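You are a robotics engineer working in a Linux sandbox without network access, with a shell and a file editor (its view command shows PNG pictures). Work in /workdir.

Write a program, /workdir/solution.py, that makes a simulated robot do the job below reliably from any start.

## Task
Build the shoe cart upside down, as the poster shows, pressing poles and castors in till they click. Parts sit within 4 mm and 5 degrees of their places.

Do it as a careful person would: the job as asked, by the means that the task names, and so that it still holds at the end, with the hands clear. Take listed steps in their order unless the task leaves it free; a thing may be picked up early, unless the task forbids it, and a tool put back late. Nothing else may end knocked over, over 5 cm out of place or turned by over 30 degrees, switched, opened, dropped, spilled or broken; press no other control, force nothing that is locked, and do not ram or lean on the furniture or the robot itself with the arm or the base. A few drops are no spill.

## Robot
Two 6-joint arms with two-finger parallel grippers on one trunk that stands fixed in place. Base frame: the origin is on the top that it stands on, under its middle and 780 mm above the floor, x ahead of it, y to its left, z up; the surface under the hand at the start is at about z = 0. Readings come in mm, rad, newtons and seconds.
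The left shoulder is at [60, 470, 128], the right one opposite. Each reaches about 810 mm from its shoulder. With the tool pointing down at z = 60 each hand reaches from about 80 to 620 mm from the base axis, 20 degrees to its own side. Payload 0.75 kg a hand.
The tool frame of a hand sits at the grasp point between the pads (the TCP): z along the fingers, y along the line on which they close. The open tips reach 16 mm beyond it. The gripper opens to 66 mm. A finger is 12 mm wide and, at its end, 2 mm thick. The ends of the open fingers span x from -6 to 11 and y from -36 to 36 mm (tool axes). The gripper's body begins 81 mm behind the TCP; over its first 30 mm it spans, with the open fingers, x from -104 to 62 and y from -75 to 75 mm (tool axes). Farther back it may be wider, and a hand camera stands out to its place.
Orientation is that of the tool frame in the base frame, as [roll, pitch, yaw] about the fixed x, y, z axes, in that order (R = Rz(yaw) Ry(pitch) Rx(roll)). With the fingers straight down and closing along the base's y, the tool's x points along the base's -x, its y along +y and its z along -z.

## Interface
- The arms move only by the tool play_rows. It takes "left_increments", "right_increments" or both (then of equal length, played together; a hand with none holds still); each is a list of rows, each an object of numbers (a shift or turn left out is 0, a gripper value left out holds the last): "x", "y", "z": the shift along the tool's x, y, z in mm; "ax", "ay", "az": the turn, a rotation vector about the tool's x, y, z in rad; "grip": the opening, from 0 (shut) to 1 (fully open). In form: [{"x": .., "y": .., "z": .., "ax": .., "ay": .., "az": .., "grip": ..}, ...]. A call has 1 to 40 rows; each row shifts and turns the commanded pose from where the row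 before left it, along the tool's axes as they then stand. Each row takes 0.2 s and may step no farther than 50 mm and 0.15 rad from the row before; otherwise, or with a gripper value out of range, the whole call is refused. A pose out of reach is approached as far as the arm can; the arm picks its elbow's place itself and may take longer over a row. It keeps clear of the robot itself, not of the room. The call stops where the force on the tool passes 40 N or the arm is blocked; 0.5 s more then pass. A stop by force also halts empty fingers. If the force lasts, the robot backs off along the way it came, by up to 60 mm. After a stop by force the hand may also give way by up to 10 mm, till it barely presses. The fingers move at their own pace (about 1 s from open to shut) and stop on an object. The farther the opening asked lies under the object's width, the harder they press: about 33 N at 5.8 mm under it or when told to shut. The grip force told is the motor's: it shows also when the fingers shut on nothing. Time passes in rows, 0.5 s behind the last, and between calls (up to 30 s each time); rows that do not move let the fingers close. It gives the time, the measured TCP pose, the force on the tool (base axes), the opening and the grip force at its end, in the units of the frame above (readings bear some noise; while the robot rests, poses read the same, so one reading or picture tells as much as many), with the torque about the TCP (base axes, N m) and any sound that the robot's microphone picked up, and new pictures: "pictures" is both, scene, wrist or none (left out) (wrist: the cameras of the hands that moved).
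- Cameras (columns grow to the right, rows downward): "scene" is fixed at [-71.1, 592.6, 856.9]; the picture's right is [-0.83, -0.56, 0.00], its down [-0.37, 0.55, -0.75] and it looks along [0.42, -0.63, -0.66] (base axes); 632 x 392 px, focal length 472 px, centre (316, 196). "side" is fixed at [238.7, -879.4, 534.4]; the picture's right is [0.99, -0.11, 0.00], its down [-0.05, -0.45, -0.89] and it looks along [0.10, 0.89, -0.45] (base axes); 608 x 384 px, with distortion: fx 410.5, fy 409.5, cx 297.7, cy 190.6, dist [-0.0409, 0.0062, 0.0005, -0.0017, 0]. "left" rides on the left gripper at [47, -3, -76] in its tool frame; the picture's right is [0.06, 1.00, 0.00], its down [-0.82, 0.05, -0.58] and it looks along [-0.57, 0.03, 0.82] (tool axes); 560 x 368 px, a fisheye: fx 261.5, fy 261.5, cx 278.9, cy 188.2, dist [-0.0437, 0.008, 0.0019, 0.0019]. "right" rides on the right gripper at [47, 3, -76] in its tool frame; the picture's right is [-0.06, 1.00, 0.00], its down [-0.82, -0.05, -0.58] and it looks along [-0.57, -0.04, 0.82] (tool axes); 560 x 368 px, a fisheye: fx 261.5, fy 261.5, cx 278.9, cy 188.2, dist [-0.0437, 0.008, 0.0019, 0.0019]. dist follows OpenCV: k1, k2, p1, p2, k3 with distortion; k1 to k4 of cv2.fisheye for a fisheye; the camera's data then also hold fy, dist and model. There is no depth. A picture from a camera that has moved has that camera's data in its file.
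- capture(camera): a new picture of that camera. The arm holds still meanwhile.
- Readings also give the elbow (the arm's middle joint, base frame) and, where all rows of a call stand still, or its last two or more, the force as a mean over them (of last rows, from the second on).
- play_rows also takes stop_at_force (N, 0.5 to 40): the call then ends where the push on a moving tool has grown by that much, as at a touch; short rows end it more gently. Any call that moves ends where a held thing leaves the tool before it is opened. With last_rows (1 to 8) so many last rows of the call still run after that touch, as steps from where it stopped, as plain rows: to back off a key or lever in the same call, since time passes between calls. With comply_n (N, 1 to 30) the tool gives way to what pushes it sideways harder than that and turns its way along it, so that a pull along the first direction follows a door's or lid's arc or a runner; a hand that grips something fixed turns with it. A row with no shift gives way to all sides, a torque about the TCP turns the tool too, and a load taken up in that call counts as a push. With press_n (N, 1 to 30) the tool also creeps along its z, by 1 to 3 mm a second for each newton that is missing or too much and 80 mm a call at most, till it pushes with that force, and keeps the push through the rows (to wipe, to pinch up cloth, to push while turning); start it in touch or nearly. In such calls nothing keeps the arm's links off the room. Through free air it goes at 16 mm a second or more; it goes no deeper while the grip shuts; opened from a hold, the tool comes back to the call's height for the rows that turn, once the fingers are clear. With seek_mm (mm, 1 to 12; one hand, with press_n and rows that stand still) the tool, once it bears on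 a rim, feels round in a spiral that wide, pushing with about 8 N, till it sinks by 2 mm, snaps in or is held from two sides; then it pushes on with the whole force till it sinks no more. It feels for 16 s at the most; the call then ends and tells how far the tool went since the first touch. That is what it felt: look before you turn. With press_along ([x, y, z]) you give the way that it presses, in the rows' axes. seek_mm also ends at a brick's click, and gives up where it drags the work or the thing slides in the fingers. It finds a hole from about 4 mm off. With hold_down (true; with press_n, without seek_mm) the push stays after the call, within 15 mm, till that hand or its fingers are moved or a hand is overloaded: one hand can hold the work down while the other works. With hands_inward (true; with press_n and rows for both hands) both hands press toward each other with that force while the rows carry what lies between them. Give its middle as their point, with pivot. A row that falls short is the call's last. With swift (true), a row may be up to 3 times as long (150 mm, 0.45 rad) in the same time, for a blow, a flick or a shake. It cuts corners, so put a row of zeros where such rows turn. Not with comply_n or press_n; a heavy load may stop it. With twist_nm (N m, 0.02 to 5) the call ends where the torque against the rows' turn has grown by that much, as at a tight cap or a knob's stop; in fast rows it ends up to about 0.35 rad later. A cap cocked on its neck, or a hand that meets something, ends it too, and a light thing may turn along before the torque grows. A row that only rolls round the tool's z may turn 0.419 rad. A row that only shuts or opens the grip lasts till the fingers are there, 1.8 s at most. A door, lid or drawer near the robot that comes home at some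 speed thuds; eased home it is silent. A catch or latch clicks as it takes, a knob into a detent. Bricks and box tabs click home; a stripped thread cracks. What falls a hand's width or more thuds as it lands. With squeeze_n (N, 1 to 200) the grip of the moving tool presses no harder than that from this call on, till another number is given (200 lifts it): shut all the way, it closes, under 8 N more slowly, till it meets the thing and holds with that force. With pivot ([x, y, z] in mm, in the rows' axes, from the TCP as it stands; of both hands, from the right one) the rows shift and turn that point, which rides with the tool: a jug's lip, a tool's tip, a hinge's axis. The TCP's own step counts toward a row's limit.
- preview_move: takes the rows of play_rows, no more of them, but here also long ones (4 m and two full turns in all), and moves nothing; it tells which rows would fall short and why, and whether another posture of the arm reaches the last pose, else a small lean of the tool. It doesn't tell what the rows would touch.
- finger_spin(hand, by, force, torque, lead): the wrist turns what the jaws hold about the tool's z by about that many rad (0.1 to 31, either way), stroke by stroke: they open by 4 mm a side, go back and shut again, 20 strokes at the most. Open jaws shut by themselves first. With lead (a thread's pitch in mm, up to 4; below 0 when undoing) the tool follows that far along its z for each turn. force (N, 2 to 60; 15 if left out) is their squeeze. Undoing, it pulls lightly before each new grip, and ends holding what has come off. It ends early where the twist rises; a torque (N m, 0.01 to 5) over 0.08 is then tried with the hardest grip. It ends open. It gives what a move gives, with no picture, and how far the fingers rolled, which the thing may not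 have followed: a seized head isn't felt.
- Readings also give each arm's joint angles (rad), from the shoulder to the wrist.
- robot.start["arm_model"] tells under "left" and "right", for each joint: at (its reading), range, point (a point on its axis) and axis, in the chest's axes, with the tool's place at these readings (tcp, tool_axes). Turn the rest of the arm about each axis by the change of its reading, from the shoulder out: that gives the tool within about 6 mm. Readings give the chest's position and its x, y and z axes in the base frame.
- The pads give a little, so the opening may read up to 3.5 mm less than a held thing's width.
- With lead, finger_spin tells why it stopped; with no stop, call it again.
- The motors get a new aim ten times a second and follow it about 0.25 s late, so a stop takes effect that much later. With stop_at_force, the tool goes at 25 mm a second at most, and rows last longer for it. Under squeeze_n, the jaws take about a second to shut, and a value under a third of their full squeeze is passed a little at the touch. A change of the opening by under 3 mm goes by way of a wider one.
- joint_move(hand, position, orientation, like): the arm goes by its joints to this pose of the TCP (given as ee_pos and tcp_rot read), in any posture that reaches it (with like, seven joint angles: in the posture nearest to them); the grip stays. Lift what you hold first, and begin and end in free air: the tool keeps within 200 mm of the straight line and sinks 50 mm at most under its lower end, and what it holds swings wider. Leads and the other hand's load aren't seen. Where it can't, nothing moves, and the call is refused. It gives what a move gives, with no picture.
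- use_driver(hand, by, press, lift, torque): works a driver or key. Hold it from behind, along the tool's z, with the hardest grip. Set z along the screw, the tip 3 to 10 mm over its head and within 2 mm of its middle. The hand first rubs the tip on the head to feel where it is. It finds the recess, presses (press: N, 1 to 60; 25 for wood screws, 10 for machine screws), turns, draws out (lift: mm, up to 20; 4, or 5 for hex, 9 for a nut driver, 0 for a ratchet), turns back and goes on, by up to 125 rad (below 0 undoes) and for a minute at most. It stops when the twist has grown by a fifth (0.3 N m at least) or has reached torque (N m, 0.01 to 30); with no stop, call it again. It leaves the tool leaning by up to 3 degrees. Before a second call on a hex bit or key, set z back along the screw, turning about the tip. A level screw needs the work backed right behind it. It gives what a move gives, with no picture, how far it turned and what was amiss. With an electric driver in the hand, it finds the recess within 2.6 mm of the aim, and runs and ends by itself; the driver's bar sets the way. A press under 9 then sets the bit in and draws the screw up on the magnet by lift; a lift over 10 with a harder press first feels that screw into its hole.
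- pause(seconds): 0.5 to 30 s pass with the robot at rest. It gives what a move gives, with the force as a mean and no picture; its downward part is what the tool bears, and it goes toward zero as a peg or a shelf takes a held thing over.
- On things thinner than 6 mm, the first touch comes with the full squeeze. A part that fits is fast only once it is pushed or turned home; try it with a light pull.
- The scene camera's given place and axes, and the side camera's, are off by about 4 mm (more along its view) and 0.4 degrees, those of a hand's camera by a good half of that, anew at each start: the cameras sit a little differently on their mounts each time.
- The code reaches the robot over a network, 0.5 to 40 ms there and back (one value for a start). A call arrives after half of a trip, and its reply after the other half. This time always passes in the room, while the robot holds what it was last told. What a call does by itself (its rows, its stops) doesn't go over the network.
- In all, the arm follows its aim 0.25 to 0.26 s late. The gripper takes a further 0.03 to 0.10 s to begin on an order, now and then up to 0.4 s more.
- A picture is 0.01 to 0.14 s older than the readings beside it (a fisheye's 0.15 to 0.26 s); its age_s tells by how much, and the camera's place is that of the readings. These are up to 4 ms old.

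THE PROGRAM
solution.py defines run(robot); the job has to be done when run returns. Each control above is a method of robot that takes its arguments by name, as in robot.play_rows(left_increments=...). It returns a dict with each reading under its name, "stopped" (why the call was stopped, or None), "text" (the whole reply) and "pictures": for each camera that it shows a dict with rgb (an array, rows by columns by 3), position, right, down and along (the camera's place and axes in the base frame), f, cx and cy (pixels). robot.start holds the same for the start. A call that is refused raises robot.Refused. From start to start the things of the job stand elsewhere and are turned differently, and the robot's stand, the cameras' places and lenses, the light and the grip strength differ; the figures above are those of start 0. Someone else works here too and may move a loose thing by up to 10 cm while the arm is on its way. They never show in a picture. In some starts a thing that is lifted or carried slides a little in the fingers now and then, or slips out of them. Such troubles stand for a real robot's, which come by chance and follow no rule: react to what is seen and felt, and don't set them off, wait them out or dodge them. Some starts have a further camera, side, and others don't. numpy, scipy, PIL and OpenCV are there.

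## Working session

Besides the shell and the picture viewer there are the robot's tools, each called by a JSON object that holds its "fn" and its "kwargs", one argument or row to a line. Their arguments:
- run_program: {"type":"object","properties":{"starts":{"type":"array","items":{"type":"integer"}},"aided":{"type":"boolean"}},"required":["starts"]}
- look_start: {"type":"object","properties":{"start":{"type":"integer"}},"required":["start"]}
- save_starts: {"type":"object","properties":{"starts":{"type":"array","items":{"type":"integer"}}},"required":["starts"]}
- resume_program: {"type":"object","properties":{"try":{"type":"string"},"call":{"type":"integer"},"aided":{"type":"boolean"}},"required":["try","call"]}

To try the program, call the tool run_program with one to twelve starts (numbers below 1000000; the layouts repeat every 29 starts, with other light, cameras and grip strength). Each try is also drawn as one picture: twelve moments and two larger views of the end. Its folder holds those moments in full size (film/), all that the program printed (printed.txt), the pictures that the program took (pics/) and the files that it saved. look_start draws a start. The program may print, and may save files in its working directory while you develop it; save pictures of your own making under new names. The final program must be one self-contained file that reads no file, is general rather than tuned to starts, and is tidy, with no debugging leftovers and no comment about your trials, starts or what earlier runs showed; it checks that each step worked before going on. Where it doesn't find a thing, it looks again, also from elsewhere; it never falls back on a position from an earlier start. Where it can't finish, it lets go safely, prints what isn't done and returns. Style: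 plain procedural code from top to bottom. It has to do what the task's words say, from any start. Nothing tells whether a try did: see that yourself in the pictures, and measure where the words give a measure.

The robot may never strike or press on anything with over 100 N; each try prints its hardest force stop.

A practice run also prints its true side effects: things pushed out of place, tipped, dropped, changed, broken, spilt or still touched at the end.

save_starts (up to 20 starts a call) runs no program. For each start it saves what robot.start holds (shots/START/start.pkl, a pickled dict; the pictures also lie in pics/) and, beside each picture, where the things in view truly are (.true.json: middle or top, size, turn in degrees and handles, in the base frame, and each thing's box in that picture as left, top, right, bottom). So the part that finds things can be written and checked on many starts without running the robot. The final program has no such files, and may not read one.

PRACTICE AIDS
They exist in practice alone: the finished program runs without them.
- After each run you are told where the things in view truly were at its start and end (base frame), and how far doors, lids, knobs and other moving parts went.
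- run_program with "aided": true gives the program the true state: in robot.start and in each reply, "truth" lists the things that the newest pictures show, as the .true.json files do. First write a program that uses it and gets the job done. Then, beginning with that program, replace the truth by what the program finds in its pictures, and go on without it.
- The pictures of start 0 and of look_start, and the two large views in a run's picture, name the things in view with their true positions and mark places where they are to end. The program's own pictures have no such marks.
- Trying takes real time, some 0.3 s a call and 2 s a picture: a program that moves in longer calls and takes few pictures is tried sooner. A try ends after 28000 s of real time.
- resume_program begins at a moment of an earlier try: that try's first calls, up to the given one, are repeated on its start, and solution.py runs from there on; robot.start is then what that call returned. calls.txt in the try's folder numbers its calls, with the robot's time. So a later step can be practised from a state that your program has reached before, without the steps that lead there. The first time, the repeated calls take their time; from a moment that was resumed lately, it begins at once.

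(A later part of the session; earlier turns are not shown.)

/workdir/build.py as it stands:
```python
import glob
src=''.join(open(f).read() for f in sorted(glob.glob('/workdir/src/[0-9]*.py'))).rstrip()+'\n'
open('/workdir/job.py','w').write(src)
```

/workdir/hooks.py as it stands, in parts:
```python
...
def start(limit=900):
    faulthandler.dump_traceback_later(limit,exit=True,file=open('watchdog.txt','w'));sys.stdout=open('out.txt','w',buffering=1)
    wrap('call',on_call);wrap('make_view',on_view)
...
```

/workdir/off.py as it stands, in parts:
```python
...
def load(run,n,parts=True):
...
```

```bash
cd /workdir; cat src/84_fit.py src/86_shelf.py src/95_job.py
```

```text
# ---------------------------------------------------------------- fitting a part to the cart

CLICKING = ("pole", "castor")
PUSH = {"pole": 26, "blue shelf": 8, "sleeve": 6, "castor": 30}  # N, the most that is used
HOVER = 8  # how far over the rim a part is lined up


def cart_about(pivot, slack, turn):
    return thing([S.white] + [p for p in S.parts if p.on == "cart"], pivot, np.repeat([slack, turn], 3))


def narrowed(view, point, radius):
    """The view with no more than what lies round the point."""
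    local = apply(inv(view.pose), [point])[0]
    rows, columns = np.indices(view.usable.shape)
    x, y = project(view.lens, local)
    near = np.hypot(columns - x, rows - y) < radius * view.lens["f"] / norm(local)
    return Record(**{**vars(view), "usable": view.usable * near, "spread": view.spread / 4})


def places_in(view, item, point, radius):
    """The likeliest shifts of a thing across a view, judged round its point, each with its merit."""
    axes = np.linalg.svd([point - view.pose[:3, 3]])[2][1:]
    shifts, result = grid(*[steps(-24, 24, 1.2)] * 2) @ axes, []
    doubts = (norm(shifts, axis=1) / 70) ** 2
    merits = agreement([narrowed(view, point, radius)], item, at(shifts), 1.2) - doubts
    for _ in range(4):
        k = merits.argmax()
        merits[norm(shifts - shifts[k], axis=1) < 4] = -np.inf
        found = judged([narrowed(view, point + shifts[k], radius)],
                       with_pose(item, at(shifts[k]) @ item.pose), (3, 2, 2))
        result.append((found.poses[0, :3, 3] - point, found.merit - doubts[k]))
    return result


def offset_between(views, ends, rims):
    """Where an end lies from a rim, given where each view shows them; and how far the views disagree."""
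    rays = unit(ends - column(views, "pose")[:, :3, 3])
    across = np.eye(3) - rays[:, None] * rays[..., None]
    seen = np.einsum("nij,nj->ni", across, ends - rims)
    offset = np.linalg.solve(across.sum(0) + 1e-6 * np.eye(3), seen.sum(0))
    return offset, norm(across @ offset - seen)


def sight(part, corner, own, side):
    """Measure a held part, and give its seat in the same arm's frame.

    Its own hand's view and one from the side each tell how the part's end and the seat's rim
    lie to each other across that view, which no error of the camera's place spoils.
    """
    hand, views = part.on, [held_still(own), held_still(side)]
    check_hold(hand)
    part.pose = inv(tool(hand)) @ search(views[:1], in_fingers(part)).places[0]
    seat = seat_of(part.kind, corner)
    end, rim = place_of(part)[:3, 3], (seat @ shift(z=ENTRY[part.kind]))[:3, 3]
    held, cart = thing([part], place_of(part), np.repeat([2, .01], 3)), cart_about(at(rim), 2, .005)
    choices = []
    for picks in product(places_in(views[1], held, end, 60), *[places_in(v, cart, rim, 32) for v in views]):
        shifts = np.array([np.zeros(3)] + [move for move, _ in picks]).reshape(2, 2, 3)
        offset, doubt = offset_between(views, end + shifts[0], rim + shifts[1])
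        choices.append((sum(merit for _, merit in picks) - (doubt / 8) ** 2, shifts[0, 1], offset))
    _, side_error, offset = max(choices, key=lambda choice: choice[0])
    side, cart = with_pose(side, at(-side_error) @ side.pose), with_pose(cart, at(end - offset))
    views[1] = held_still(side)
    fits = [fit([narrowed(view, end - offset / 2, 22 + norm(offset) / 2)], [held, cart], (3, 2, 2))
            for view in views]
    offset, doubt = offset_between(views, *column(fits, "poses")[..., :3, 3].transpose(1, 0, 2))
    if column(fits, "scores").mean(0).min() < .25 or doubt > 4:
        raise Trouble(f"the {part.kind} or its seat is not seen")
    part.pose = inv(tool(hand)) @ fit([views[0], side], [in_fingers(part, .7)], (4, 3, 2, 2)).places[0]
    return at(place_of(part)[:3, 3] - offset - rim) @ seat


def home_for(part, seat):
    """The tool pose at which the held part would sit on the seat, turned as little as may be."""
    R = inv(seat) @ place_of(part)
    spin = np.arctan2(R[1, 0] - R[0, 1], R[0, 0] + R[1, 1])
    return seat @ rz(np.pi * round(spin / np.pi) if part is S.blue else spin) @ inv(part.pose)


def height_over(seat, part):
    return (inv(seat) @ place_of(part))[2, 3]


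def poise(part, seat):
    """Bring the part over its seat's rim so that a turn of the shoulder alone takes it in,
    for a joint that stays as it is makes no new error."""
    hand, mouth = part.on, seat @ shift(z=ENTRY[part.kind])
    q = S.q[hand].copy()
    for _ in range(4):
        miss = (mouth - true_pose(hand, q) @ part.pose)[:3, 3]
        q[:3] += np.linalg.lstsq(jacobian(hand, q, part.pose)[:3].T, miss, rcond=.02)[0]
    off = inv(mouth) @ true_pose(hand, q) @ part.pose
    if part is S.blue or norm(off[:2, 2]) > 1.5 * DEG or norm(off[:3, 3]) > .1 or not np.all((q > LOW) & (q < HIGH)):
        q = reach(hand, home_for(part, mouth))
    ends = SOCKETS if part is S.blue else [(0, 0)]
    moves = np.array([jacobian(hand, q, part.pose @ shift(x, y)) for x, y in ends])
    falls = moves[:, 1:2]
    levers = moves - falls * moves[..., 2:] / falls[..., 2:] + moves * [0, 0, .25]
    q[1] -= HOVER / np.abs(falls[..., 2]).min()
    if sweep(q, S.q[hand]) > 12:
        follow(hand, [q], 8)
    settle(hand, q, np.where(moves[..., 2].mean(0) > 1, -1, 1), np.hstack(levers) / len(ends) ** .5, .6)


def press(part, seat):
    """Lead the part down onto its seat, pushing harder as it is held up, though only lightly
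    while it is still on the rim. Gives how far it has stayed over the seat."""
    hand, entry, clicks = part.on, ENTRY[part.kind], S.clicks
    for beyond in (3.5, 6.5):
        q = S.q[hand].copy()
        q[1] -= (height_over(seat, part) - entry + beyond) / jacobian(hand, q, part.pose)[1, 2]
        command = q + lead(hand, q, 1) + S.trim[hand]
        drive(hand, [np.where(np.arange(6) == 1, command, S.command[hand])], 3)
        if height_over(seat, part) < entry - 2:
            break
    q, down = S.q[hand], -seat[:3, 2]
    home = home_for(part, seat)
    way = np.where(reach(hand, at(3 * down) @ tool(hand)) > reach(hand, tool(hand)), 1, -1)
    step = np.clip(down @ jacobian(hand, q).T @ bend_under(hand, q, 5 * down), 2.5, 5)
    push, height = 0, height_over(seat, part)
    for _ in range(36):
        q = reach(hand, at(-down * (height - step)) @ home)
        drive(hand, [q + lead(hand, q, way) + S.trim[hand] + bend_under(hand, q, push * down)], 4)
        last, height = height, height_over(seat, part)
        push += 4 * (last - height < step / 3)
        limit = min(PUSH[part.kind], 8) if height > entry - 4 else PUSH[part.kind]
        if S.clicks > clicks or push > limit or (part.kind not in CLICKING and height < 1):
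            break
    relax(hand)
    return height


def bring_home(part, measure, is_home):
    """Line the part up by measures of its seat and press it home, as often as it takes. Gives the seat."""
    hand, entry, clicks = part.on, ENTRY[part.kind], S.clicks
    for aside in ((0, 0), (0, 0), (1.2, 0), (-.8, 1), (-.8, -1), (0, 0)):
        for _ in range(4):
            seat, before = measure(), place_of(part)
            poise(part, seat @ shift(*aside))
            if norm((place_of(part) - before)[:3, 3]) < 6:
                break
        try:
            height = press(part, seat @ shift(*aside))
        except Trouble as trouble:
            print(trouble)
            height = height_over(seat, part)
        if S.clicks > clicks if part.kind in CLICKING else is_home(height):
            return seat
        check_hold(hand)
        glide(hand, raised(tool(hand), entry + HOVER + 2 - height), 6)
    raise Trouble(f"the {part.kind} does not go home")


def let_go(part, pose):
    """Release a part that now has that pose in the cart."""
    hand = part.on
    set_fingers(hand, part.grip.width + SPARE)
    part.on, part.pose, S.held[hand] = "cart", pose, None
    withdraw(hand)


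def swept(part, home):
    """The bodies that an arm and its part will pass through on the way home and back."""
    postures = reach(part.on, np.array([home, backed(home, 45), raised(home, ENTRY[part.kind])]))
    return [b for q in postures for b in arm_bodies(part.on, q)] + [(SHAPES[part.kind], home @ part.pose)]


def follow_cart(corner, seat):
    """Move the cart's model part of the way to where that corner has been found."""
    arm, error = np.r_[SOCKETS[corner], 0], (inv(S.white.pose) @ seat)[:2, 3] - SOCKETS[corner]
    turned = np.cross(arm, np.r_[error, 0])[2] / (arm @ arm)
    S.white.pose = S.white.pose @ shift(*.3 * error) @ rz(.25 * turned)


def is_seen(part, view):
    """Whether the view shows the part where it is taken to be."""
    view = registered(view, cart_about(at(middle_of(part)), 7, .01))[0]
    return judged([held_still(view)], loose(part, place_of(part), 1.5, .02), (3, 2, 2)).merit > .4


def insert(part, corner):
    """Fit the held part at its corner while the other hand watches, and let go of it."""
    hand, kind, watcher = part.on, part.kind, OTHER[part.on]
    turned = FITTING[kind][fitting_costs(hand, kind, [present_grip(part)], corner).argmin()]
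    home = seat_of(kind, corner) @ turned @ inv(part.pose)
    if turned[2, 2] < 0:
        part.pose = part.pose @ END_OVER_END
    rest(watcher)
    travel(hand, reach(hand, raised(home, ENTRY[kind] + 28)))
    point, eye = (seat_of(kind, corner) @ shift(z=ENTRY[kind] + 8))[:3, 3], (tool(hand) @ S.mount[hand])[:3, 3]
    views = (look_at(watcher, point, distance, (8, 55), [eye], avoid=swept(part, home)) for distance in (130, 200, 300))
    fresh = [next((view for view in views if view), None)]
    if not fresh[0]:
        raise Trouble(f"the {kind}'s seat cannot be watched")

    def measure():
        return sight(part, corner, *(take(hand) + [fresh.pop()] if fresh else take(hand, watcher)))

    seat = bring_home(part, measure, lambda height: height < 7)
    let_go(part, shift(*SOCKETS[corner], SEAT[kind]) @ inv(seat) @ home_for(part, seat) @ part.pose)
    follow_cart(corner, seat)
    if kind not in CLICKING and not is_seen(part, take(watcher)[0]):
        lose(part)
        raise Trouble(f"the {kind} has not stayed on its pole")


def deliver(part, corner, onward):
    """Hand the part over till a hand holds it so that it can fit it, then fit it."""
    for _ in range(5):
        held = present_grip(part)
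        passing = taking_costs(part.kind, held) + onward[OTHER[part.on]][:, None]
        if fitting_costs(part.on, part.kind, [held], corner).min() < passing.min():
            return insert(part, corner)
        hand_over(part, passing)
    raise Trouble(f"found no grip to fit the {part.kind} with")


# ---------------------------------------------------------------- the blue shelf

# Lying flat, the shelf offers only its low rim, and that grip cannot bear it level. So the left hand
# tips it up by the rim, leans it on the left poles, and then takes it across its thickness.
PINCH = Record(pose=shift(0, -106.5, 16.5) @ rx(12 * DEG) @ ry(np.pi) @ shift(-3.4, 0, -17), width=18, firm=False)
EDGE_GRIPS = [Record(pose=shift(z=12) @ rz(-slant) @ shift(y=-101 / np.cos(slant)) @ rx(-90 * DEG) @ rz(flip) @ shift(-3),
                     width=24, firm=True, slant=slant)
              for slant in steps(0, 24, 8) * DEG for flip in (0, np.pi)]
STEEP, LEANING = 72.5 * DEG, 70 * DEG


def tipped(flat, angle):
    """A shelf's pose once it is tipped up about its left lower edge."""
    return flat @ shift(y=115) @ rx(-angle) @ shift(y=-115)


def laid_flat(pose):
    """The level pose from which a shelf is tipped to about that pose."""
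    return at((pose @ shift(y=115))[:3, 3] * [1, 1, 0]) @ rz(heading(pose)) @ shift(y=-115)


def tilt_of(pose):
    return np.arccos(min(pose[2, 2], 1))


def find_again(shelf):
    """Look for a shelf on the table, from one place after another."""
    for hand, aside in (("left", 0), ("right", -80), ("left", 80), ("left", -80)):
        point = np.r_[middle_of(shelf)[:2] + [0, aside], 20]
        view = None if S.held[hand] else look_at(hand, point, 330, (40, 85), show=point + grid((-200, 200), (-130, 130), [0]))
        if view and find_shelf(shelf, [held_still(view)]):
            return
    raise Trouble(f"the {shelf.kind} is not found")


def take_shelf(grip, gap):
    """Take the blue shelf with the left hand, and note how the cart stands to it."""
    def locate():
        view, pivot = own_view("left"), S.blue.pose @ at(grip.pose[:3, 3])
        found = search([view], thing([S.blue], pivot, (6, 6, 5, .02, .01, .015)))
        if found.scores[0] < .35:
            lose(S.blue)
            raise Trouble("the blue shelf is not where it was")
        S.blue.pose = found.places[0]
        cart = search([view], Record(**{**vars(cart_about(S.white.pose, 0, 0)), "spread": np.array([5, 5, 2, .002, .002, .01])}))
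        if cart.scores[0] > .45 and cart.tally[0, 0, 0] > 40:
            S.white.pose = cart.places[0]
        return S.blue.pose @ shift(z=2 if grip.firm else -1)

    rest("right")
    set_fingers("left", gap)
    travel("left", reach("left", backed(S.blue.pose @ grip.pose, 60)))
    approach("left", grip, locate)
    grasp("left", S.blue, grip)


def move_by_rim(target, angle):
    """Tip the blue shelf up, carry it to the level pose that target() gives, tip it back to the
    angle and let go."""
    take_shelf(PINCH, 29)
    origin, start, flat = laid_flat(place_of(S.blue)), tilt_of(place_of(S.blue)), target()
    glide("left", tipped(origin, np.linspace(start + 6 * DEG, STEEP, 12)) @ PINCH.pose, 9)
    check_hold("left")
    glide("left", [raised(tipped(T, STEEP), 12) @ PINCH.pose for T in (origin, flat @ shift(y=10))], 10)
    glide("left", raised(tipped(flat, np.linspace(STEEP, angle, 12 if angle < LEANING else 1)), -3) @ PINCH.pose, 7)
    check_hold("left")
    set_fingers("left", 32)
    set_free(S.blue, tipped(flat, min(angle, LEANING)))
    withdraw("left", 60)


def uncover_white():
    """Where the blue shelf lies on the white one, lay it beside that."""
    if clearance(balls_at(SHAPES["blue shelf"], S.blue.pose), [moved(S.white.pose, block((-178, 178), (-113, 113), (0, 90), 13))]) < 0:
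        move_by_rim(lambda: laid_flat(S.white.pose) @ shift(-15, 252), 0)


def leaning_place():
    """The level pose from which the blue shelf, tipped up, leans on the left poles."""
    touch = (S.white.pose @ shift(0, SOCKETS[0, 1] + 8, 230 * np.sin(LEANING)))[:3, 3]
    return at(touch * [1, 1, 0]) @ rz(heading(S.white.pose)) @ shift(y=230 * np.cos(LEANING) - 115)


def shelf_seat():
    return S.white.pose @ shift(z=SEAT["blue shelf"])


def turning_way(grip, start, sense):
    """Tool poses that lift the leaning shelf, turn it round as it hangs and swing it level over the poles."""
    station = laid_flat(S.white.pose) @ shift(0, 375)
    station[0, 3] = min(station[0, 3], 340)
    hanging = rx(-90 * DEG) @ rz(grip.slant) @ frame(grip.pose[:3, :3], np.zeros(3))
    turned = rz(np.pi) @ hanging
    return np.array([shift(0, 25, 30) @ start, station @ shift(0, -80, 350) @ hanging,
                     *station @ shift(z=350) @ rz(sense * np.array([60, 120, 180]) * DEG) @ hanging,
                     *station @ shift(z=np.array([355, 368])) @ rx(np.array([-45, -90]) * DEG) @ turned,
                     raised(shelf_seat(), ENTRY["blue shelf"] + 40) @ rz(np.pi) @ grip.pose])


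def plan_turning():
    """The grip on the leaning shelf's upper edge, and the sense of the turn, that suit the arm best."""
    plans, blocks = [], obstacles("left", S.blue)
    for grip, sense in product(EDGE_GRIPS, (1, -1)):
        start = S.blue.pose @ grip.pose
        home = shelf_seat() @ rz(np.pi) @ grip.pose
        way = straight_way(backed(start, 66), [start, *turning_way(grip, start, sense), home, backed(home, 45)], 25)
        q, possible = posture("left", way)
        if possible.all() and np.abs(np.diff(q, axis=0)).max() < .7 and arm_clearance("left", q, 46, blocks).min() > 8:
            plans.append((strain(q).max() + 2 * grip.slant, grip, sense))
    if not plans:
        raise Trouble("no way to turn the blue shelf")
    return min(plans, key=lambda plan: plan[0])[1:]


def shelf_in_cart(views):
    """The blue shelf's pose in the cart, as views of both show it."""
    cart = cart_about(shelf_seat(), 8, .02)
    views = [Record(**{**vars(registered(view, cart)[0]), "spread": view.spread}) for view in views]
    shelf = thing([S.blue], place_of(S.blue) @ at(S.blue.grip.pose[:3, 3]), (6, 6, 6, .04, .015, .03))
    found = search(views, shelf, [cart_about(shelf_seat(), 1e-3, 1e-6)], seeds=5)
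    if found.scores.min() < .3:
        raise Trouble("the blue shelf or the poles are not seen")
    return inv(found.places[1]) @ found.places[0]


def highest_corner(pose):
    return apply(pose, np.c_[SOCKETS, np.zeros(4)])[:, 2].max() - SEAT["blue shelf"]


def lower_shelf():
    """Lower the level shelf onto the poles' tips while the right hand watches, and let go."""
    point = (shelf_seat() @ shift(0, -70, 55))[:3, 3]
    show = apply(shelf_seat(), grid((-175, 175), (-105, 105), (20, 80)))
    avoid, eyes = swept(S.blue, home_for(S.blue, shelf_seat())), []

    def measure():
        views = take("right") if eyes else []
        for _ in range(4):
            if len(views) < 2:
                view = look_at("right", point, 240, (-15, 35), [v.pose[:3, 3] for v in views], show, avoid=avoid)
                views += [view] if view else []
        check_hold("left")
        if len(views) < 2:
            raise Trouble("the blue shelf cannot be watched")
        eyes.append(views[-1].pose)
        seen = S.white.pose @ shelf_in_cart(views)
        error = at((tool("left") - seen @ S.blue.grip.pose)[:3, 3])
        S.blue.pose = inv(tool("left")) @ error @ seen
        return error @ shelf_seat()

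    bring_home(S.blue, measure, lambda height: height < 20 and highest_corner(shelf_in_cart(take("right"))) < 25)
    let_go(S.blue, shift(z=SEAT["blue shelf"]) @ rz(np.pi))
    if highest_corner(shelf_in_cart(take("right"))) > 4:
        print("the blue shelf is not quite down")


def fit_blue_shelf():
    """Get the blue shelf onto the poles, from wherever it is."""
    if S.blue.on == "left" and not S.blue.grip.firm:
        flat, tilt = laid_flat(place_of(S.blue)), tilt_of(place_of(S.blue))
        glide("left", tipped(flat, np.linspace(tilt, 0, 12)) @ PINCH.pose, 7)
        set_fingers("left", 32)
        set_free(S.blue, flat)
        withdraw("left", 60)
    if S.last_seen.pop("blue shelf", None) is not None:
        find_again(S.blue)
    if S.blue.on == "table":
        if tilt_of(S.blue.pose) < 45 * DEG:
            move_by_rim(leaning_place, STEEP)
        grip, sense = plan_turning()
        take_shelf(grip, 46)
        glide("left", turning_way(grip, tool("left"), sense), 12)
        check_hold("left")
    if S.blue.on == "left":
        lower_shelf()


# ---------------------------------------------------------------- the job

def begin(robot):
    S.robot, S.reply, S.cameras = robot, robot.start, list(robot.start["pictures"])
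    S.random, S.clicks, S.margin = np.random.default_rng(0), 0, 30
    S.clutter_height = 85  # till the parts are found, they may stand anywhere
    S.parts, S.white_tint, S.command, S.trim, S.mount = [], {}, {}, {}, {}
    S.lenses, S.last_seen = robot.start["pictures"], {}
    S.q = {hand: read_joints(hand) for hand in OTHER}
    S.errors = {hand: 0 * ERROR_SPREAD for hand in OTHER}
    S.held = {hand: None for hand in OTHER}
    for hand in OTHER:
        read = frame(Rotation.from_euler("xyz", S.reply[hand + "_tcp_rot"]).as_matrix(),
                     S.reply[hand + "_ee_pos"])
        S.mount[hand] = inv(read) @ camera_pose(S.reply["pictures"][hand])
        measure_mount(hand)
    for hand in OTHER:
        take_up(hand)
    S.white, S.blue = (new_part(kind, shift(z=-500)) for kind in ("white shelf", "blue shelf"))


def recover():
    """After a trouble, note what has slipped out of the hands, and lift them clear."""
    call("pause", seconds=1)
    for hand in OTHER:
        try:
            if S.held[hand]:
                check_hold(hand)
        except Trouble as trouble:
            print(trouble)


def persist(attempts, step, *arguments):
    """Try a step till it works."""
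    for _ in range(attempts):
        try:
            return step(*arguments)
        except Trouble as trouble:
            print("trying again:", trouble)
            recover()
    raise Trouble(f"{step.__name__} did not work in {attempts} attempts")


def find_parts(kind):
    """Make sure that the parts of a kind that are still to be fitted are known well enough to pick."""
    for _ in range(3):
        if len(of_kind(kind)) < 4:
            survey([kind], S.last_seen.pop(kind, None))
        for part in [p for p in of_kind(kind, "table") if kind == "castor" and not p.inspected]:
            found = inspect(part)
            if found:
                part.pose, part.inspected = found.places[0], True
            else:
                lose(part)
        if kind not in S.last_seen:
            break


def fit_next(kind, corners):
    """Fit a part of that kind at the first of the corners that are still open."""
    part = S.held["left"] or S.held["right"]
    if part:
        part.misses += 1
        if part.misses % 3 == 0:
            put_down(part)
            part = None
    if not part:
        find_parts(kind)
    onwards = [finishing_costs(kind, corner) for corner in corners]
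    if not part:
        part, hand, grip = best_pick(kind, onwards)
        pick(part, hand, grip)
    deliver(part, corners[0], onwards[0])


def fit_four(kind):
    """The far corners come first, as parts at the near ones would be in the way."""
    corners = [0, 1, 2, 3]
    for k in range(4):
        persist(8, fit_next, kind, corners[k:])


def prepare():
    find_shelves()
    calibrate()
    survey(("pole", "castor", "sleeve"))
    S.clutter_height = 45


def finish():
    """Lay down what is still held, and take the hands away."""
    for hand in OTHER:
        try:
            if S.held[hand]:
                put_down(S.held[hand])
            rest(hand)
        except Trouble as trouble:
            print(trouble)


def run(robot):
    begin(robot)
    stages = [("finding the parts", prepare), ("clearing the white shelf", lambda: persist(3, uncover_white)),
              ("the poles", lambda: fit_four("pole")), ("the blue shelf", lambda: persist(6, fit_blue_shelf)),
              ("the sleeves", lambda: fit_four("sleeve")), ("the castors", lambda: fit_four("castor"))]
    try:
        while stages:
            stages[0][1]()
            stages.pop(0)
        print("the cart is built")
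    except Trouble as trouble:
        print(f"giving up ({trouble}); not done:", ", ".join(name for name, _ in stages))
    finish()
```

```bash
cd /workdir; cat t27.py; cat data.py; cat off.py; ls shots | wc -l; ls shots | tr '\n' ' '; ls shots/4 shots/4/pics; cat shots/4/pics/000_scene.true.json | head -c 1500
```

```text
from data import *
import t21,sys
def cart(kind):
    S.blue.on='cart';S.blue.pose=shift(z=268)
    for k in ('pole','sleeve'):
        if k==kind: break
        for p,c in zip(of_kind(k),range(4)): p.on='cart';p.pose=shift(*SOCKETS[c],SEAT[k])
def describe(g): 
    c=(g.pose@shift(x=3))[:3,3];return 'w%d at%s z%s'%(g.width,c.round(),g.pose[:3,2].round(1))
if __name__=='__main__':
  print({k:len(v) for k,v in GRIPS.items()},len(finger_shape(30).balls),len(PALM.balls))
  for k in GRIPS:
    t=time.time();M=taking_table(k);print(k,time.time()-t,np.isfinite(M).mean(),np.isfinite(M).any(1).mean(),M.min())
  for run in RUNS[:5]:
    sv,close,T=index(run);TP=t21.true_parts(run,T);load(run,6);bl=S.blank['left'];v=load(run,sv[0]);S.blank['left']=bl
    for k,p,c,m in TP:
        if 'shelf' not in k: new_part(k,p)
    poles=np.array([pole.pose @ shift(z=154) for pole in of_kind("pole")]);x,y,_=poles[:, :3, 2].mean(0);new_part("rack", at(np.r_[poles[:, :2, 3].mean(0), 28]) @ rz(np.arctan2(y, x)))
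    print(run,S.white.pose[:2,3].round())
    for kind in GRIPS:
        if kind!='pole': cart(kind)
        for corner in (0,2,1,3):
            t=time.time();on=finishing_costs(kind,corner);direct={h:fitting_costs(h,kind,GRIPS[kind],corner).min(1) for h in OTHER}
            try: part,hand,g=best_pick(kind,on)
            except Trouble as e: print('  ',kind,corner,e,[(middle_of(p).round(),p.pose[2,:3].round(2)) for p in of_kind(kind,'table')]);continue
            i=[x is g for x in GRIPS[kind]].index(True)
            print('  ',kind,corner,hand,middle_of(part).round(),part.pose[2,:3].round(1),describe(g),'pick %.1f on %.1f direct %.1f  %.1fs'%(picking_costs(hand,part)[i,0],on[hand][i],direct[hand][i],time.time()-t))
            part.on='cart';part.pose=shift(*SOCKETS[corner],SEAT[kind])
"""dev: close-ups and surveys of run 022 with truths"""
from off import *
import re
RUNS=['022_start%d'%s for s in (4,12,25,6,9,17)]
def index(run):
    L=open(f'runs/{run}/out.txt').read().split('\n');survey=[int(l.split()[-1]) for l in L if ' survey ' in l and 'None' not in l];close={}
    for l in L:
        m=re.search(r'close (castor sleeve|castor) \[(.*?)\] (\d+)',l)
        if m: close.setdefault((m[1].split()[-1],tuple(float(x) for x in m[2].split())),[]).append(int(m[3]))
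    T={}
    for f in glob.glob(f'runs/{run}/views/*.pkl'):
        for t in pickle.load(open(f,'rb'))['truth'] or []: T[(t['name'],tuple(t['centre']))]=t
    return survey,close,list(T.values())
"""offline helpers"""
import os;os.environ['OMP_NUM_THREADS']='1'
import build,job,pickle,json,glob,time,tab
from job import *
np.set_printoptions(suppress=True,linewidth=200,precision=2)
def fake(s):
    st=pickle.load(open(f'/workdir/shots/{s}/start.pkl','rb'))
    S.reply=st;S.q={h:read_joints(h) for h in OTHER};S.errors={h:0*ERROR_SPREAD for h in OTHER};S.parts=[];S.held={h:None for h in OTHER};S.rack=None
    S.random=np.random.default_rng(0);S.margin=16;S.white_tint={};S.lenses=st["pictures"];S.clutter_height=45
    S.mount={h:inv(frame(Rotation.from_euler('xyz',st[h+'_tcp_rot']).as_matrix(),st[h+'_ee_pos']))@camera_pose(st['pictures'][h]) for h in OTHER}
    return st
def picture(v,scale=1,gamma=.7):
    im=((v.lens['rgb']/255.)**gamma*255).astype(np.uint8);return cv2.resize(im,None,fx=scale,fy=scale,interpolation=cv2.INTER_CUBIC)
COLS=[(255,0,0),(0,255,0),(255,0,255),(0,255,255),(255,255,0)]
def draw(v,groups,cam=None,scale=2,others=()):
    im=picture(v,scale)
    for k,b in enumerate(groups):
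        for p in edges(v,v.pose if cam is None else cam,b,sum(groups[:k]+groups[k+1:],list(others)))[1]:
            x,y=((p+.5)*scale-.5).round().astype(int);im[y:y+1+(scale>2),x:x+1+(scale>2)]=COLS[k%5]
    return im
def crop(im,v,p,scale,half,cam=None,size=None):
    x,y=((project(v.lens,apply(inv(v.pose if cam is None else cam),[p])[0])+.5)*scale).astype(int);half=int(half*scale)
    x=int(np.clip(x,0,im.shape[1]));y=int(np.clip(y,0,im.shape[0]))
    im=np.pad(im,((half,half),(half,half),(0,0)))[y:y+2*half,x:x+2*half];return cv2.resize(im,(size,size),interpolation=cv2.INTER_AREA) if size else im
def save(ims,out='/workdir/v/a.png',cols=2):
    h=max(i.shape[0] for i in ims);w=max(i.shape[1] for i in ims);M=np.zeros((h*-(-len(ims)//cols),w*cols,3),np.uint8)
    for k,i in enumerate(ims): M[k//cols*h:k//cols*h+i.shape[0],k%cols*w:k%cols*w+i.shape[1]]=i if i.ndim==3 else i[...,None]
    cv2.imwrite(out,M[...,::-1])
def label(im,t):
    im=np.ascontiguousarray(im);cv2.putText(im,str(t),(3,12),0,.42,(255,255,0),1,cv2.LINE_AA);return im
def load(run,n,parts=True):
    d=pickle.load(open(glob.glob(f'/workdir/runs/{run}/views/%03d.pkl'%n)[0],'rb'))
    S.q=d['q'];S.errors=d['errors'];S.mount=d['mount'];S.white_tint=d.get('white',{'left':np.array([5.18,-.01,.03]),'right':np.array([5.13,-.03,.03])});S.clutter_height=45;S.reply={h+'_finger_gap':d['gaps'][h] for h in OTHER}
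    S.held={h:None for h in OTHER};S.random=getattr(S,'random',None) or np.random.default_rng(0);S.margin=18
    if parts:
        S.parts=[]
        for k,on,T in d['parts']: new_part(k,T).was=on
        if S.parts: S.white,S.blue=S.parts[:2]
    S.lenses={**pickle.load(open('/workdir/shots/0/start.pkl','rb'))['pictures'],d['camera']:d['lens']} if not hasattr(S,'lenses') else {**S.lenses,d['camera']:d['lens']}
    v=make_view(d['camera'],d['lens']);v.truth=d['truth'];v.n=n;return v
40
0 1 10 11 12 13 14 15 16 17 18 19 2 20 21 22 23 24 25 26 27 28 29 3 30 31 32 33 34 35 36 37 38 39 4 5 6 7 8 9 shots/4:
pics
start.pkl

shots/4/pics:
000_left.json
000_left.png
000_left.true.json
000_right.json
000_right.png
000_right.true.json
000_scene.json
000_scene.png
000_scene.true.json
000_side.json
000_side.png
000_side.true.json
{"time_s": 0.0, "things": [{"name": "white cart shelf", "centre": [382.0, 113.0, 17.0], "size": [360.0, 230.0, 34.0], "yaw": -2.0, "tilt": 0, "foot_top_z": [0.0, 34.0], "box": [268, 173, 404, 291]}, {"name": "blue cart shelf", "centre": [455.0, 290.0, 31.0], "size": [360.0, 230.0, 34.0], "yaw": -9.0, "tilt": 7, "foot_top_z": [0.0, 62.0], "box": [198, 201, 357, 346]}, {"name": "castor sleeve", "centre": [210.0, -25.0, 11.0], "size": [23.0, 22.0, 34.0], "yaw": -170.0, "tilt": 90, "foot_top_z": [0.0, 22.0], "box": [399, 206, 408, 220]}, {"name": "castor sleeve", "centre": [308.0, -133.0, 25.0], "size": [23.0, 22.0, 34.0], "yaw": 55.0, "tilt": 0, "foot_top_z": [8.0, 42.0], "box": [381, 166, 390, 178]}, {"name": "castor sleeve", "centre": [381.0, -136.0, 25.0], "size": [23.0, 22.0, 34.0], "yaw": 38.0, "tilt": 0, "foot_top_z": [8.0, 42.0], "box": [360, 157, 368, 170]}, {"name": "castor sleeve", "centre": [594.0, -137.0, 17.0], "size": [23.0, 22.0, 34.0], "yaw": -150.0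, "tilt": 0, "foot_top_z": [0.0, 34.0], "box": [300, 137, 307, 149]}, {"name": "cart pole", "centre": [385.0, -174.0, 28.0], "size": [16.0, 16.0, 308.0], "yaw": -90.0, "tilt": 90, "foot_top_z": [20.0, 36.0], "box": [323, 137, 414, 173]}, {"name": "castor", "centre": [164.0, -99.0, 8.0], "size": [35.0, 46.0, 47.0], "yaw": 99.0, "tilt": 52, "foot_top_z": [-24.0, 40.0], "box": [417, 190, 442, 205]}, {"name": "cart pole", "centre": [385.0, -214.0, 28.0], "size": [16.0, 16.0, 308.0], "yaw": -90.0, "tilt": 90, "foot_top_z": 
```

```bash
cd /workdir; cat t21.py; cat tab.py; python -c "
import json
d=json.load(open('shots/4/pics/000_scene.true.json'))
for t in d['things']: print(t)
import pickle
st=pickle.load(open('shots/4/start.pkl','rb'));print(st.keys());print({k:v for k,v in st['pictures']['left'].items() if k!='rgb'})
"; ls runs
```

```text
from data import *
def true_parts(run,T):
    out=[];cs={tuple(ns):pose for r,ns,pose in pickle.load(open('castors.pkl','rb')) if r==run}
    for t in T:
        c=np.array(t['centre'],float)
        if t['name']=='castor sleeve':
            if t['tilt']<20 or t['tilt']>160: R=np.eye(4)
            else: R=rz(t['yaw']*DEG)@rx(90*DEG)
            out.append(('sleeve',at(c)@R@shift(z=-17),c,17))
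        if t['name']=='cart pole': out.append(('pole',at(c)@rz(t['yaw']*DEG)@rx(-90*DEG)@shift(z=-154),c,154))
        if 'wheel' in t['name']:
            pose=min(cs.values(),key=lambda p:norm((p@shift(12,0,47))[:3,3]-c));out.append(('castor',at(c-(pose@shift(12,0,47))[:3,3])@pose,c,None))
        if t['name'].endswith('shelf') and t['tilt']==0: out.append((t['name'].replace('cart ',''),at(c)@rz(t['yaw']*DEG)@shift(z=-17),c,17))
    return out
if __name__=='__main__':
  obs=[]
  for run in RUNS:
    survey,close,T=index(run);TP=true_parts(run,T)
    for n in range(10,60):
        if not os.path.exists(f'runs/{run}/views/%03d.pkl'%n): break
        v=load(run,n)
        if v.camera!='right': continue
        S.errors=pickle.load(open(f'runs/{run}/views/018.pkl','rb'))['errors'];v.pose=true_pose('right',v.q)@S.mount['right']
        S.parts=[];ps=[new_part(k,p) for k,p,c,m in TP]
        for part,(k,p,c,m) in zip(ps,TP):
            d=norm(c-v.pose[:3,3]);piv=p@(shift(12,0,47) if m is None else shift(z=m))
            if d>(600 if 'shelf' in k else 400 if k=='pole' else 230): continue
            if edges(v,v.pose,[body(part)],[])[3].sum()<(25 if k=='sleeve' else 45): continue
            f=search([held_still(v)],thing([part],piv,np.repeat([6,.02 if k=='pole' or 'shelf' in k else .04],3)),seeds=2)
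            if f.scores[0]>.55: obs.append(dict(run=run,n=n,kind=k,q=v.q,mount=S.mount['right'],seen=inv(f.cameras[0])@f.poses[0],true=piv,cov=f.covariance[6:,6:],score=f.scores[0],errors=S.errors['right']))
    print(run,len(obs),flush=True)
  pickle.dump(obs,open('obs.pkl','wb'))
import json,glob,sys,pickle
def things(s):
    T={}
    for f in glob.glob(f'shots/{s}/pics/*.true.json'):
        for t in json.load(open(f))['things']:
            T[(t['name'],tuple(t['centre']))]=t
    return sorted(T.values(),key=lambda t:(t['name'],t['centre']))
if __name__=='__main__':
  for s in range(0,30):
    T=things(s)
    d=pickle.load(open(f'shots/{s}/start.pkl','rb'))
    print('==',s,list(d['pictures']), d['chest position'], d['arm_model']['left']['point'][1])
    for nm in ['white cart shelf','blue cart shelf','cart pole','castor sleeve','castor']:
        print('  ',nm[:8].ljust(8),' | '.join('%d,%d,%d y%d t%d'%(*t['centre'],t['yaw'],t['tilt']) for t in T if t['name']==nm))
{'name': 'white cart shelf', 'centre': [382.0, 113.0, 17.0], 'size': [360.0, 230.0, 34.0], 'yaw': -2.0, 'tilt': 0, 'foot_top_z': [0.0, 34.0], 'box': [268, 173, 404, 291]}
{'name': 'blue cart shelf', 'centre': [455.0, 290.0, 31.0], 'size': [360.0, 230.0, 34.0], 'yaw': -9.0, 'tilt': 7, 'foot_top_z': [0.0, 62.0], 'box': [198, 201, 357, 346]}
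{'name': 'castor sleeve', 'centre': [210.0, -25.0, 11.0], 'size': [23.0, 22.0, 34.0], 'yaw': -170.0, 'tilt': 90, 'foot_top_z': [0.0, 22.0], 'box': [399, 206, 408, 220]}
{'name': 'castor sleeve', 'centre': [308.0, -133.0, 25.0], 'size': [23.0, 22.0, 34.0], 'yaw': 55.0, 'tilt': 0, 'foot_top_z': [8.0, 42.0], 'box': [381, 166, 390, 178]}
{'name': 'castor sleeve', 'centre': [381.0, -136.0, 25.0], 'size': [23.0, 22.0, 34.0], 'yaw': 38.0, 'tilt': 0, 'foot_top_z': [8.0, 42.0], 'box': [360, 157, 368, 170]}
{'name': 'castor sleeve', 'centre': [594.0, -137.0, 17.0], 'size': [23.0, 22.0, 34.0], 'yaw': -150.0, 'tilt': 0, 'foot_top_z': [0.0, 34.0], 'box': [300, 137, 307, 149]}
{'name': 'cart pole', 'centre': [385.0, -174.0, 28.0], 'size': [16.0, 16.0, 308.0], 'yaw': -90.0, 'tilt': 90, 'foot_top_z': [20.0, 36.0], 'box': [323, 137, 414, 173]}
{'name': 'castor', 'centre': [164.0, -99.0, 8.0], 'size': [35.0, 46.0, 47.0], 'yaw': 99.0, 'tilt': 52, 'foot_top_z': [-24.0, 40.0], 'box': [417, 190, 442, 205]}
{'name': 'cart pole', 'centre': [385.0, -214.0, 28.0], 'size': [16.0, 16.0, 308.0], 'yaw': -90.0, 'tilt': 90, 'foot_top_z': [20.0, 36.0], 'box': [328, 129, 418, 164]}
{'name': 'castor', 'centre': [512.0, -39.0, 26.0], 'size': [35.0, 46.0, 47.0], 'yaw': 90.0, 'tilt': 97, 'foot_top_z': [0.0, 51.0], 'box': [297, 168, 320, 179]}
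{'name': 'cart pole', 'centre': [385.0, -254.0, 28.0], 'size': [16.0, 16.0, 308.0], 'yaw': -90.0, 'tilt': 90, 'foot_top_z': [20.0, 36.0], 'box': [333, 121, 422, 155]}
{'name': 'castor', 'centre': [480.0, -133.0, 16.0], 'size': [35.0, 46.0, 47.0], 'yaw': -89.0, 'tilt': 52, 'foot_top_z': [-16.0, 48.0], 'box': [322, 142, 342, 160]}
{'name': 'cart pole', 'centre': [385.0, -294.0, 28.0], 'size': [16.0, 16.0, 308.0], 'yaw': -90.0, 'tilt': 90, 'foot_top_z': [20.0, 36.0], 'box': [337, 114, 425, 146]}
{'name': 'castor', 'centre': [576.0, -30.0, 18.0], 'size': [35.0, 46.0, 47.0], 'yaw': 52.0, 'tilt': 90, 'foot_top_z': [0.0, 35.0], 'box': [278, 161, 299, 176]}
{'name': 'cart parts board', 'centre': [385.0, -179.0, 14.0], 'size': [275.0, 350.0, 28.0], 'yaw': -90.0, 'tilt': 0, 'foot_top_z': [0.0, 28.0], 'box': [303, 113, 431, 209]}
{'name': 'sponge', 'centre': [290.0, 600.0, 16.0], 'corners': [[339.0, 622.0, 3.0], [251.0, 637.0, 3.0], [241.0, 578.0, 17.0], [329.0, 563.0, 29.0]], 'top_z': 32.0}
dict_keys(['stopped', 'text', 'time_s', 'left_ee_pos', 'left_tcp_rot', 'left_wrist_force', 'left_wrist_torque', 'left_finger_gap', 'left_grasp_force', 'left_joint angles', 'left_elbow', 'right_ee_pos', 'right_tcp_rot', 'right_wrist_force', 'right_wrist_torque', 'right_finger_gap', 'right_grasp_force', 'right_joint angles', 'right_elbow', 'chest position', 'chest axes', 'pictures', 'arm_model'])
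{'position': array([254.1, 466.5, 402.2]), 'right': array([-0.0577,  0.9983,  0.0021]), 'down': array([0.8207, 0.0463, 0.5694]), 'along': array([ 0.5684,  0.0346, -0.822 ]), 'f': 261.5, 'cx': 278.9, 'cy': 188.2, 'fy': 261.5, 'dist': array([-0.0437,  0.008 ,  0.0019,  0.0019]), 'model': 'fisheye', 'age_s': 0.176}
003_start0
004_start0
004_start6
004_start9
005_start0
006_start0
006_start6
006_start9
007_start0
007_start6
007_start9
008_start0
009_start0
010_start0
011_start0
012_start0
013_start0
014_start0
015_start0
016_start0
017_start0
018_start0
019_start0
020_start0
020_start4
021_start0
021_start4
022_start12
022_start17
022_start25
022_start4
022_start6
022_start9
023_start6
024_start12
024_start17
024_start4
024_start6
025_start6
026_start6
```

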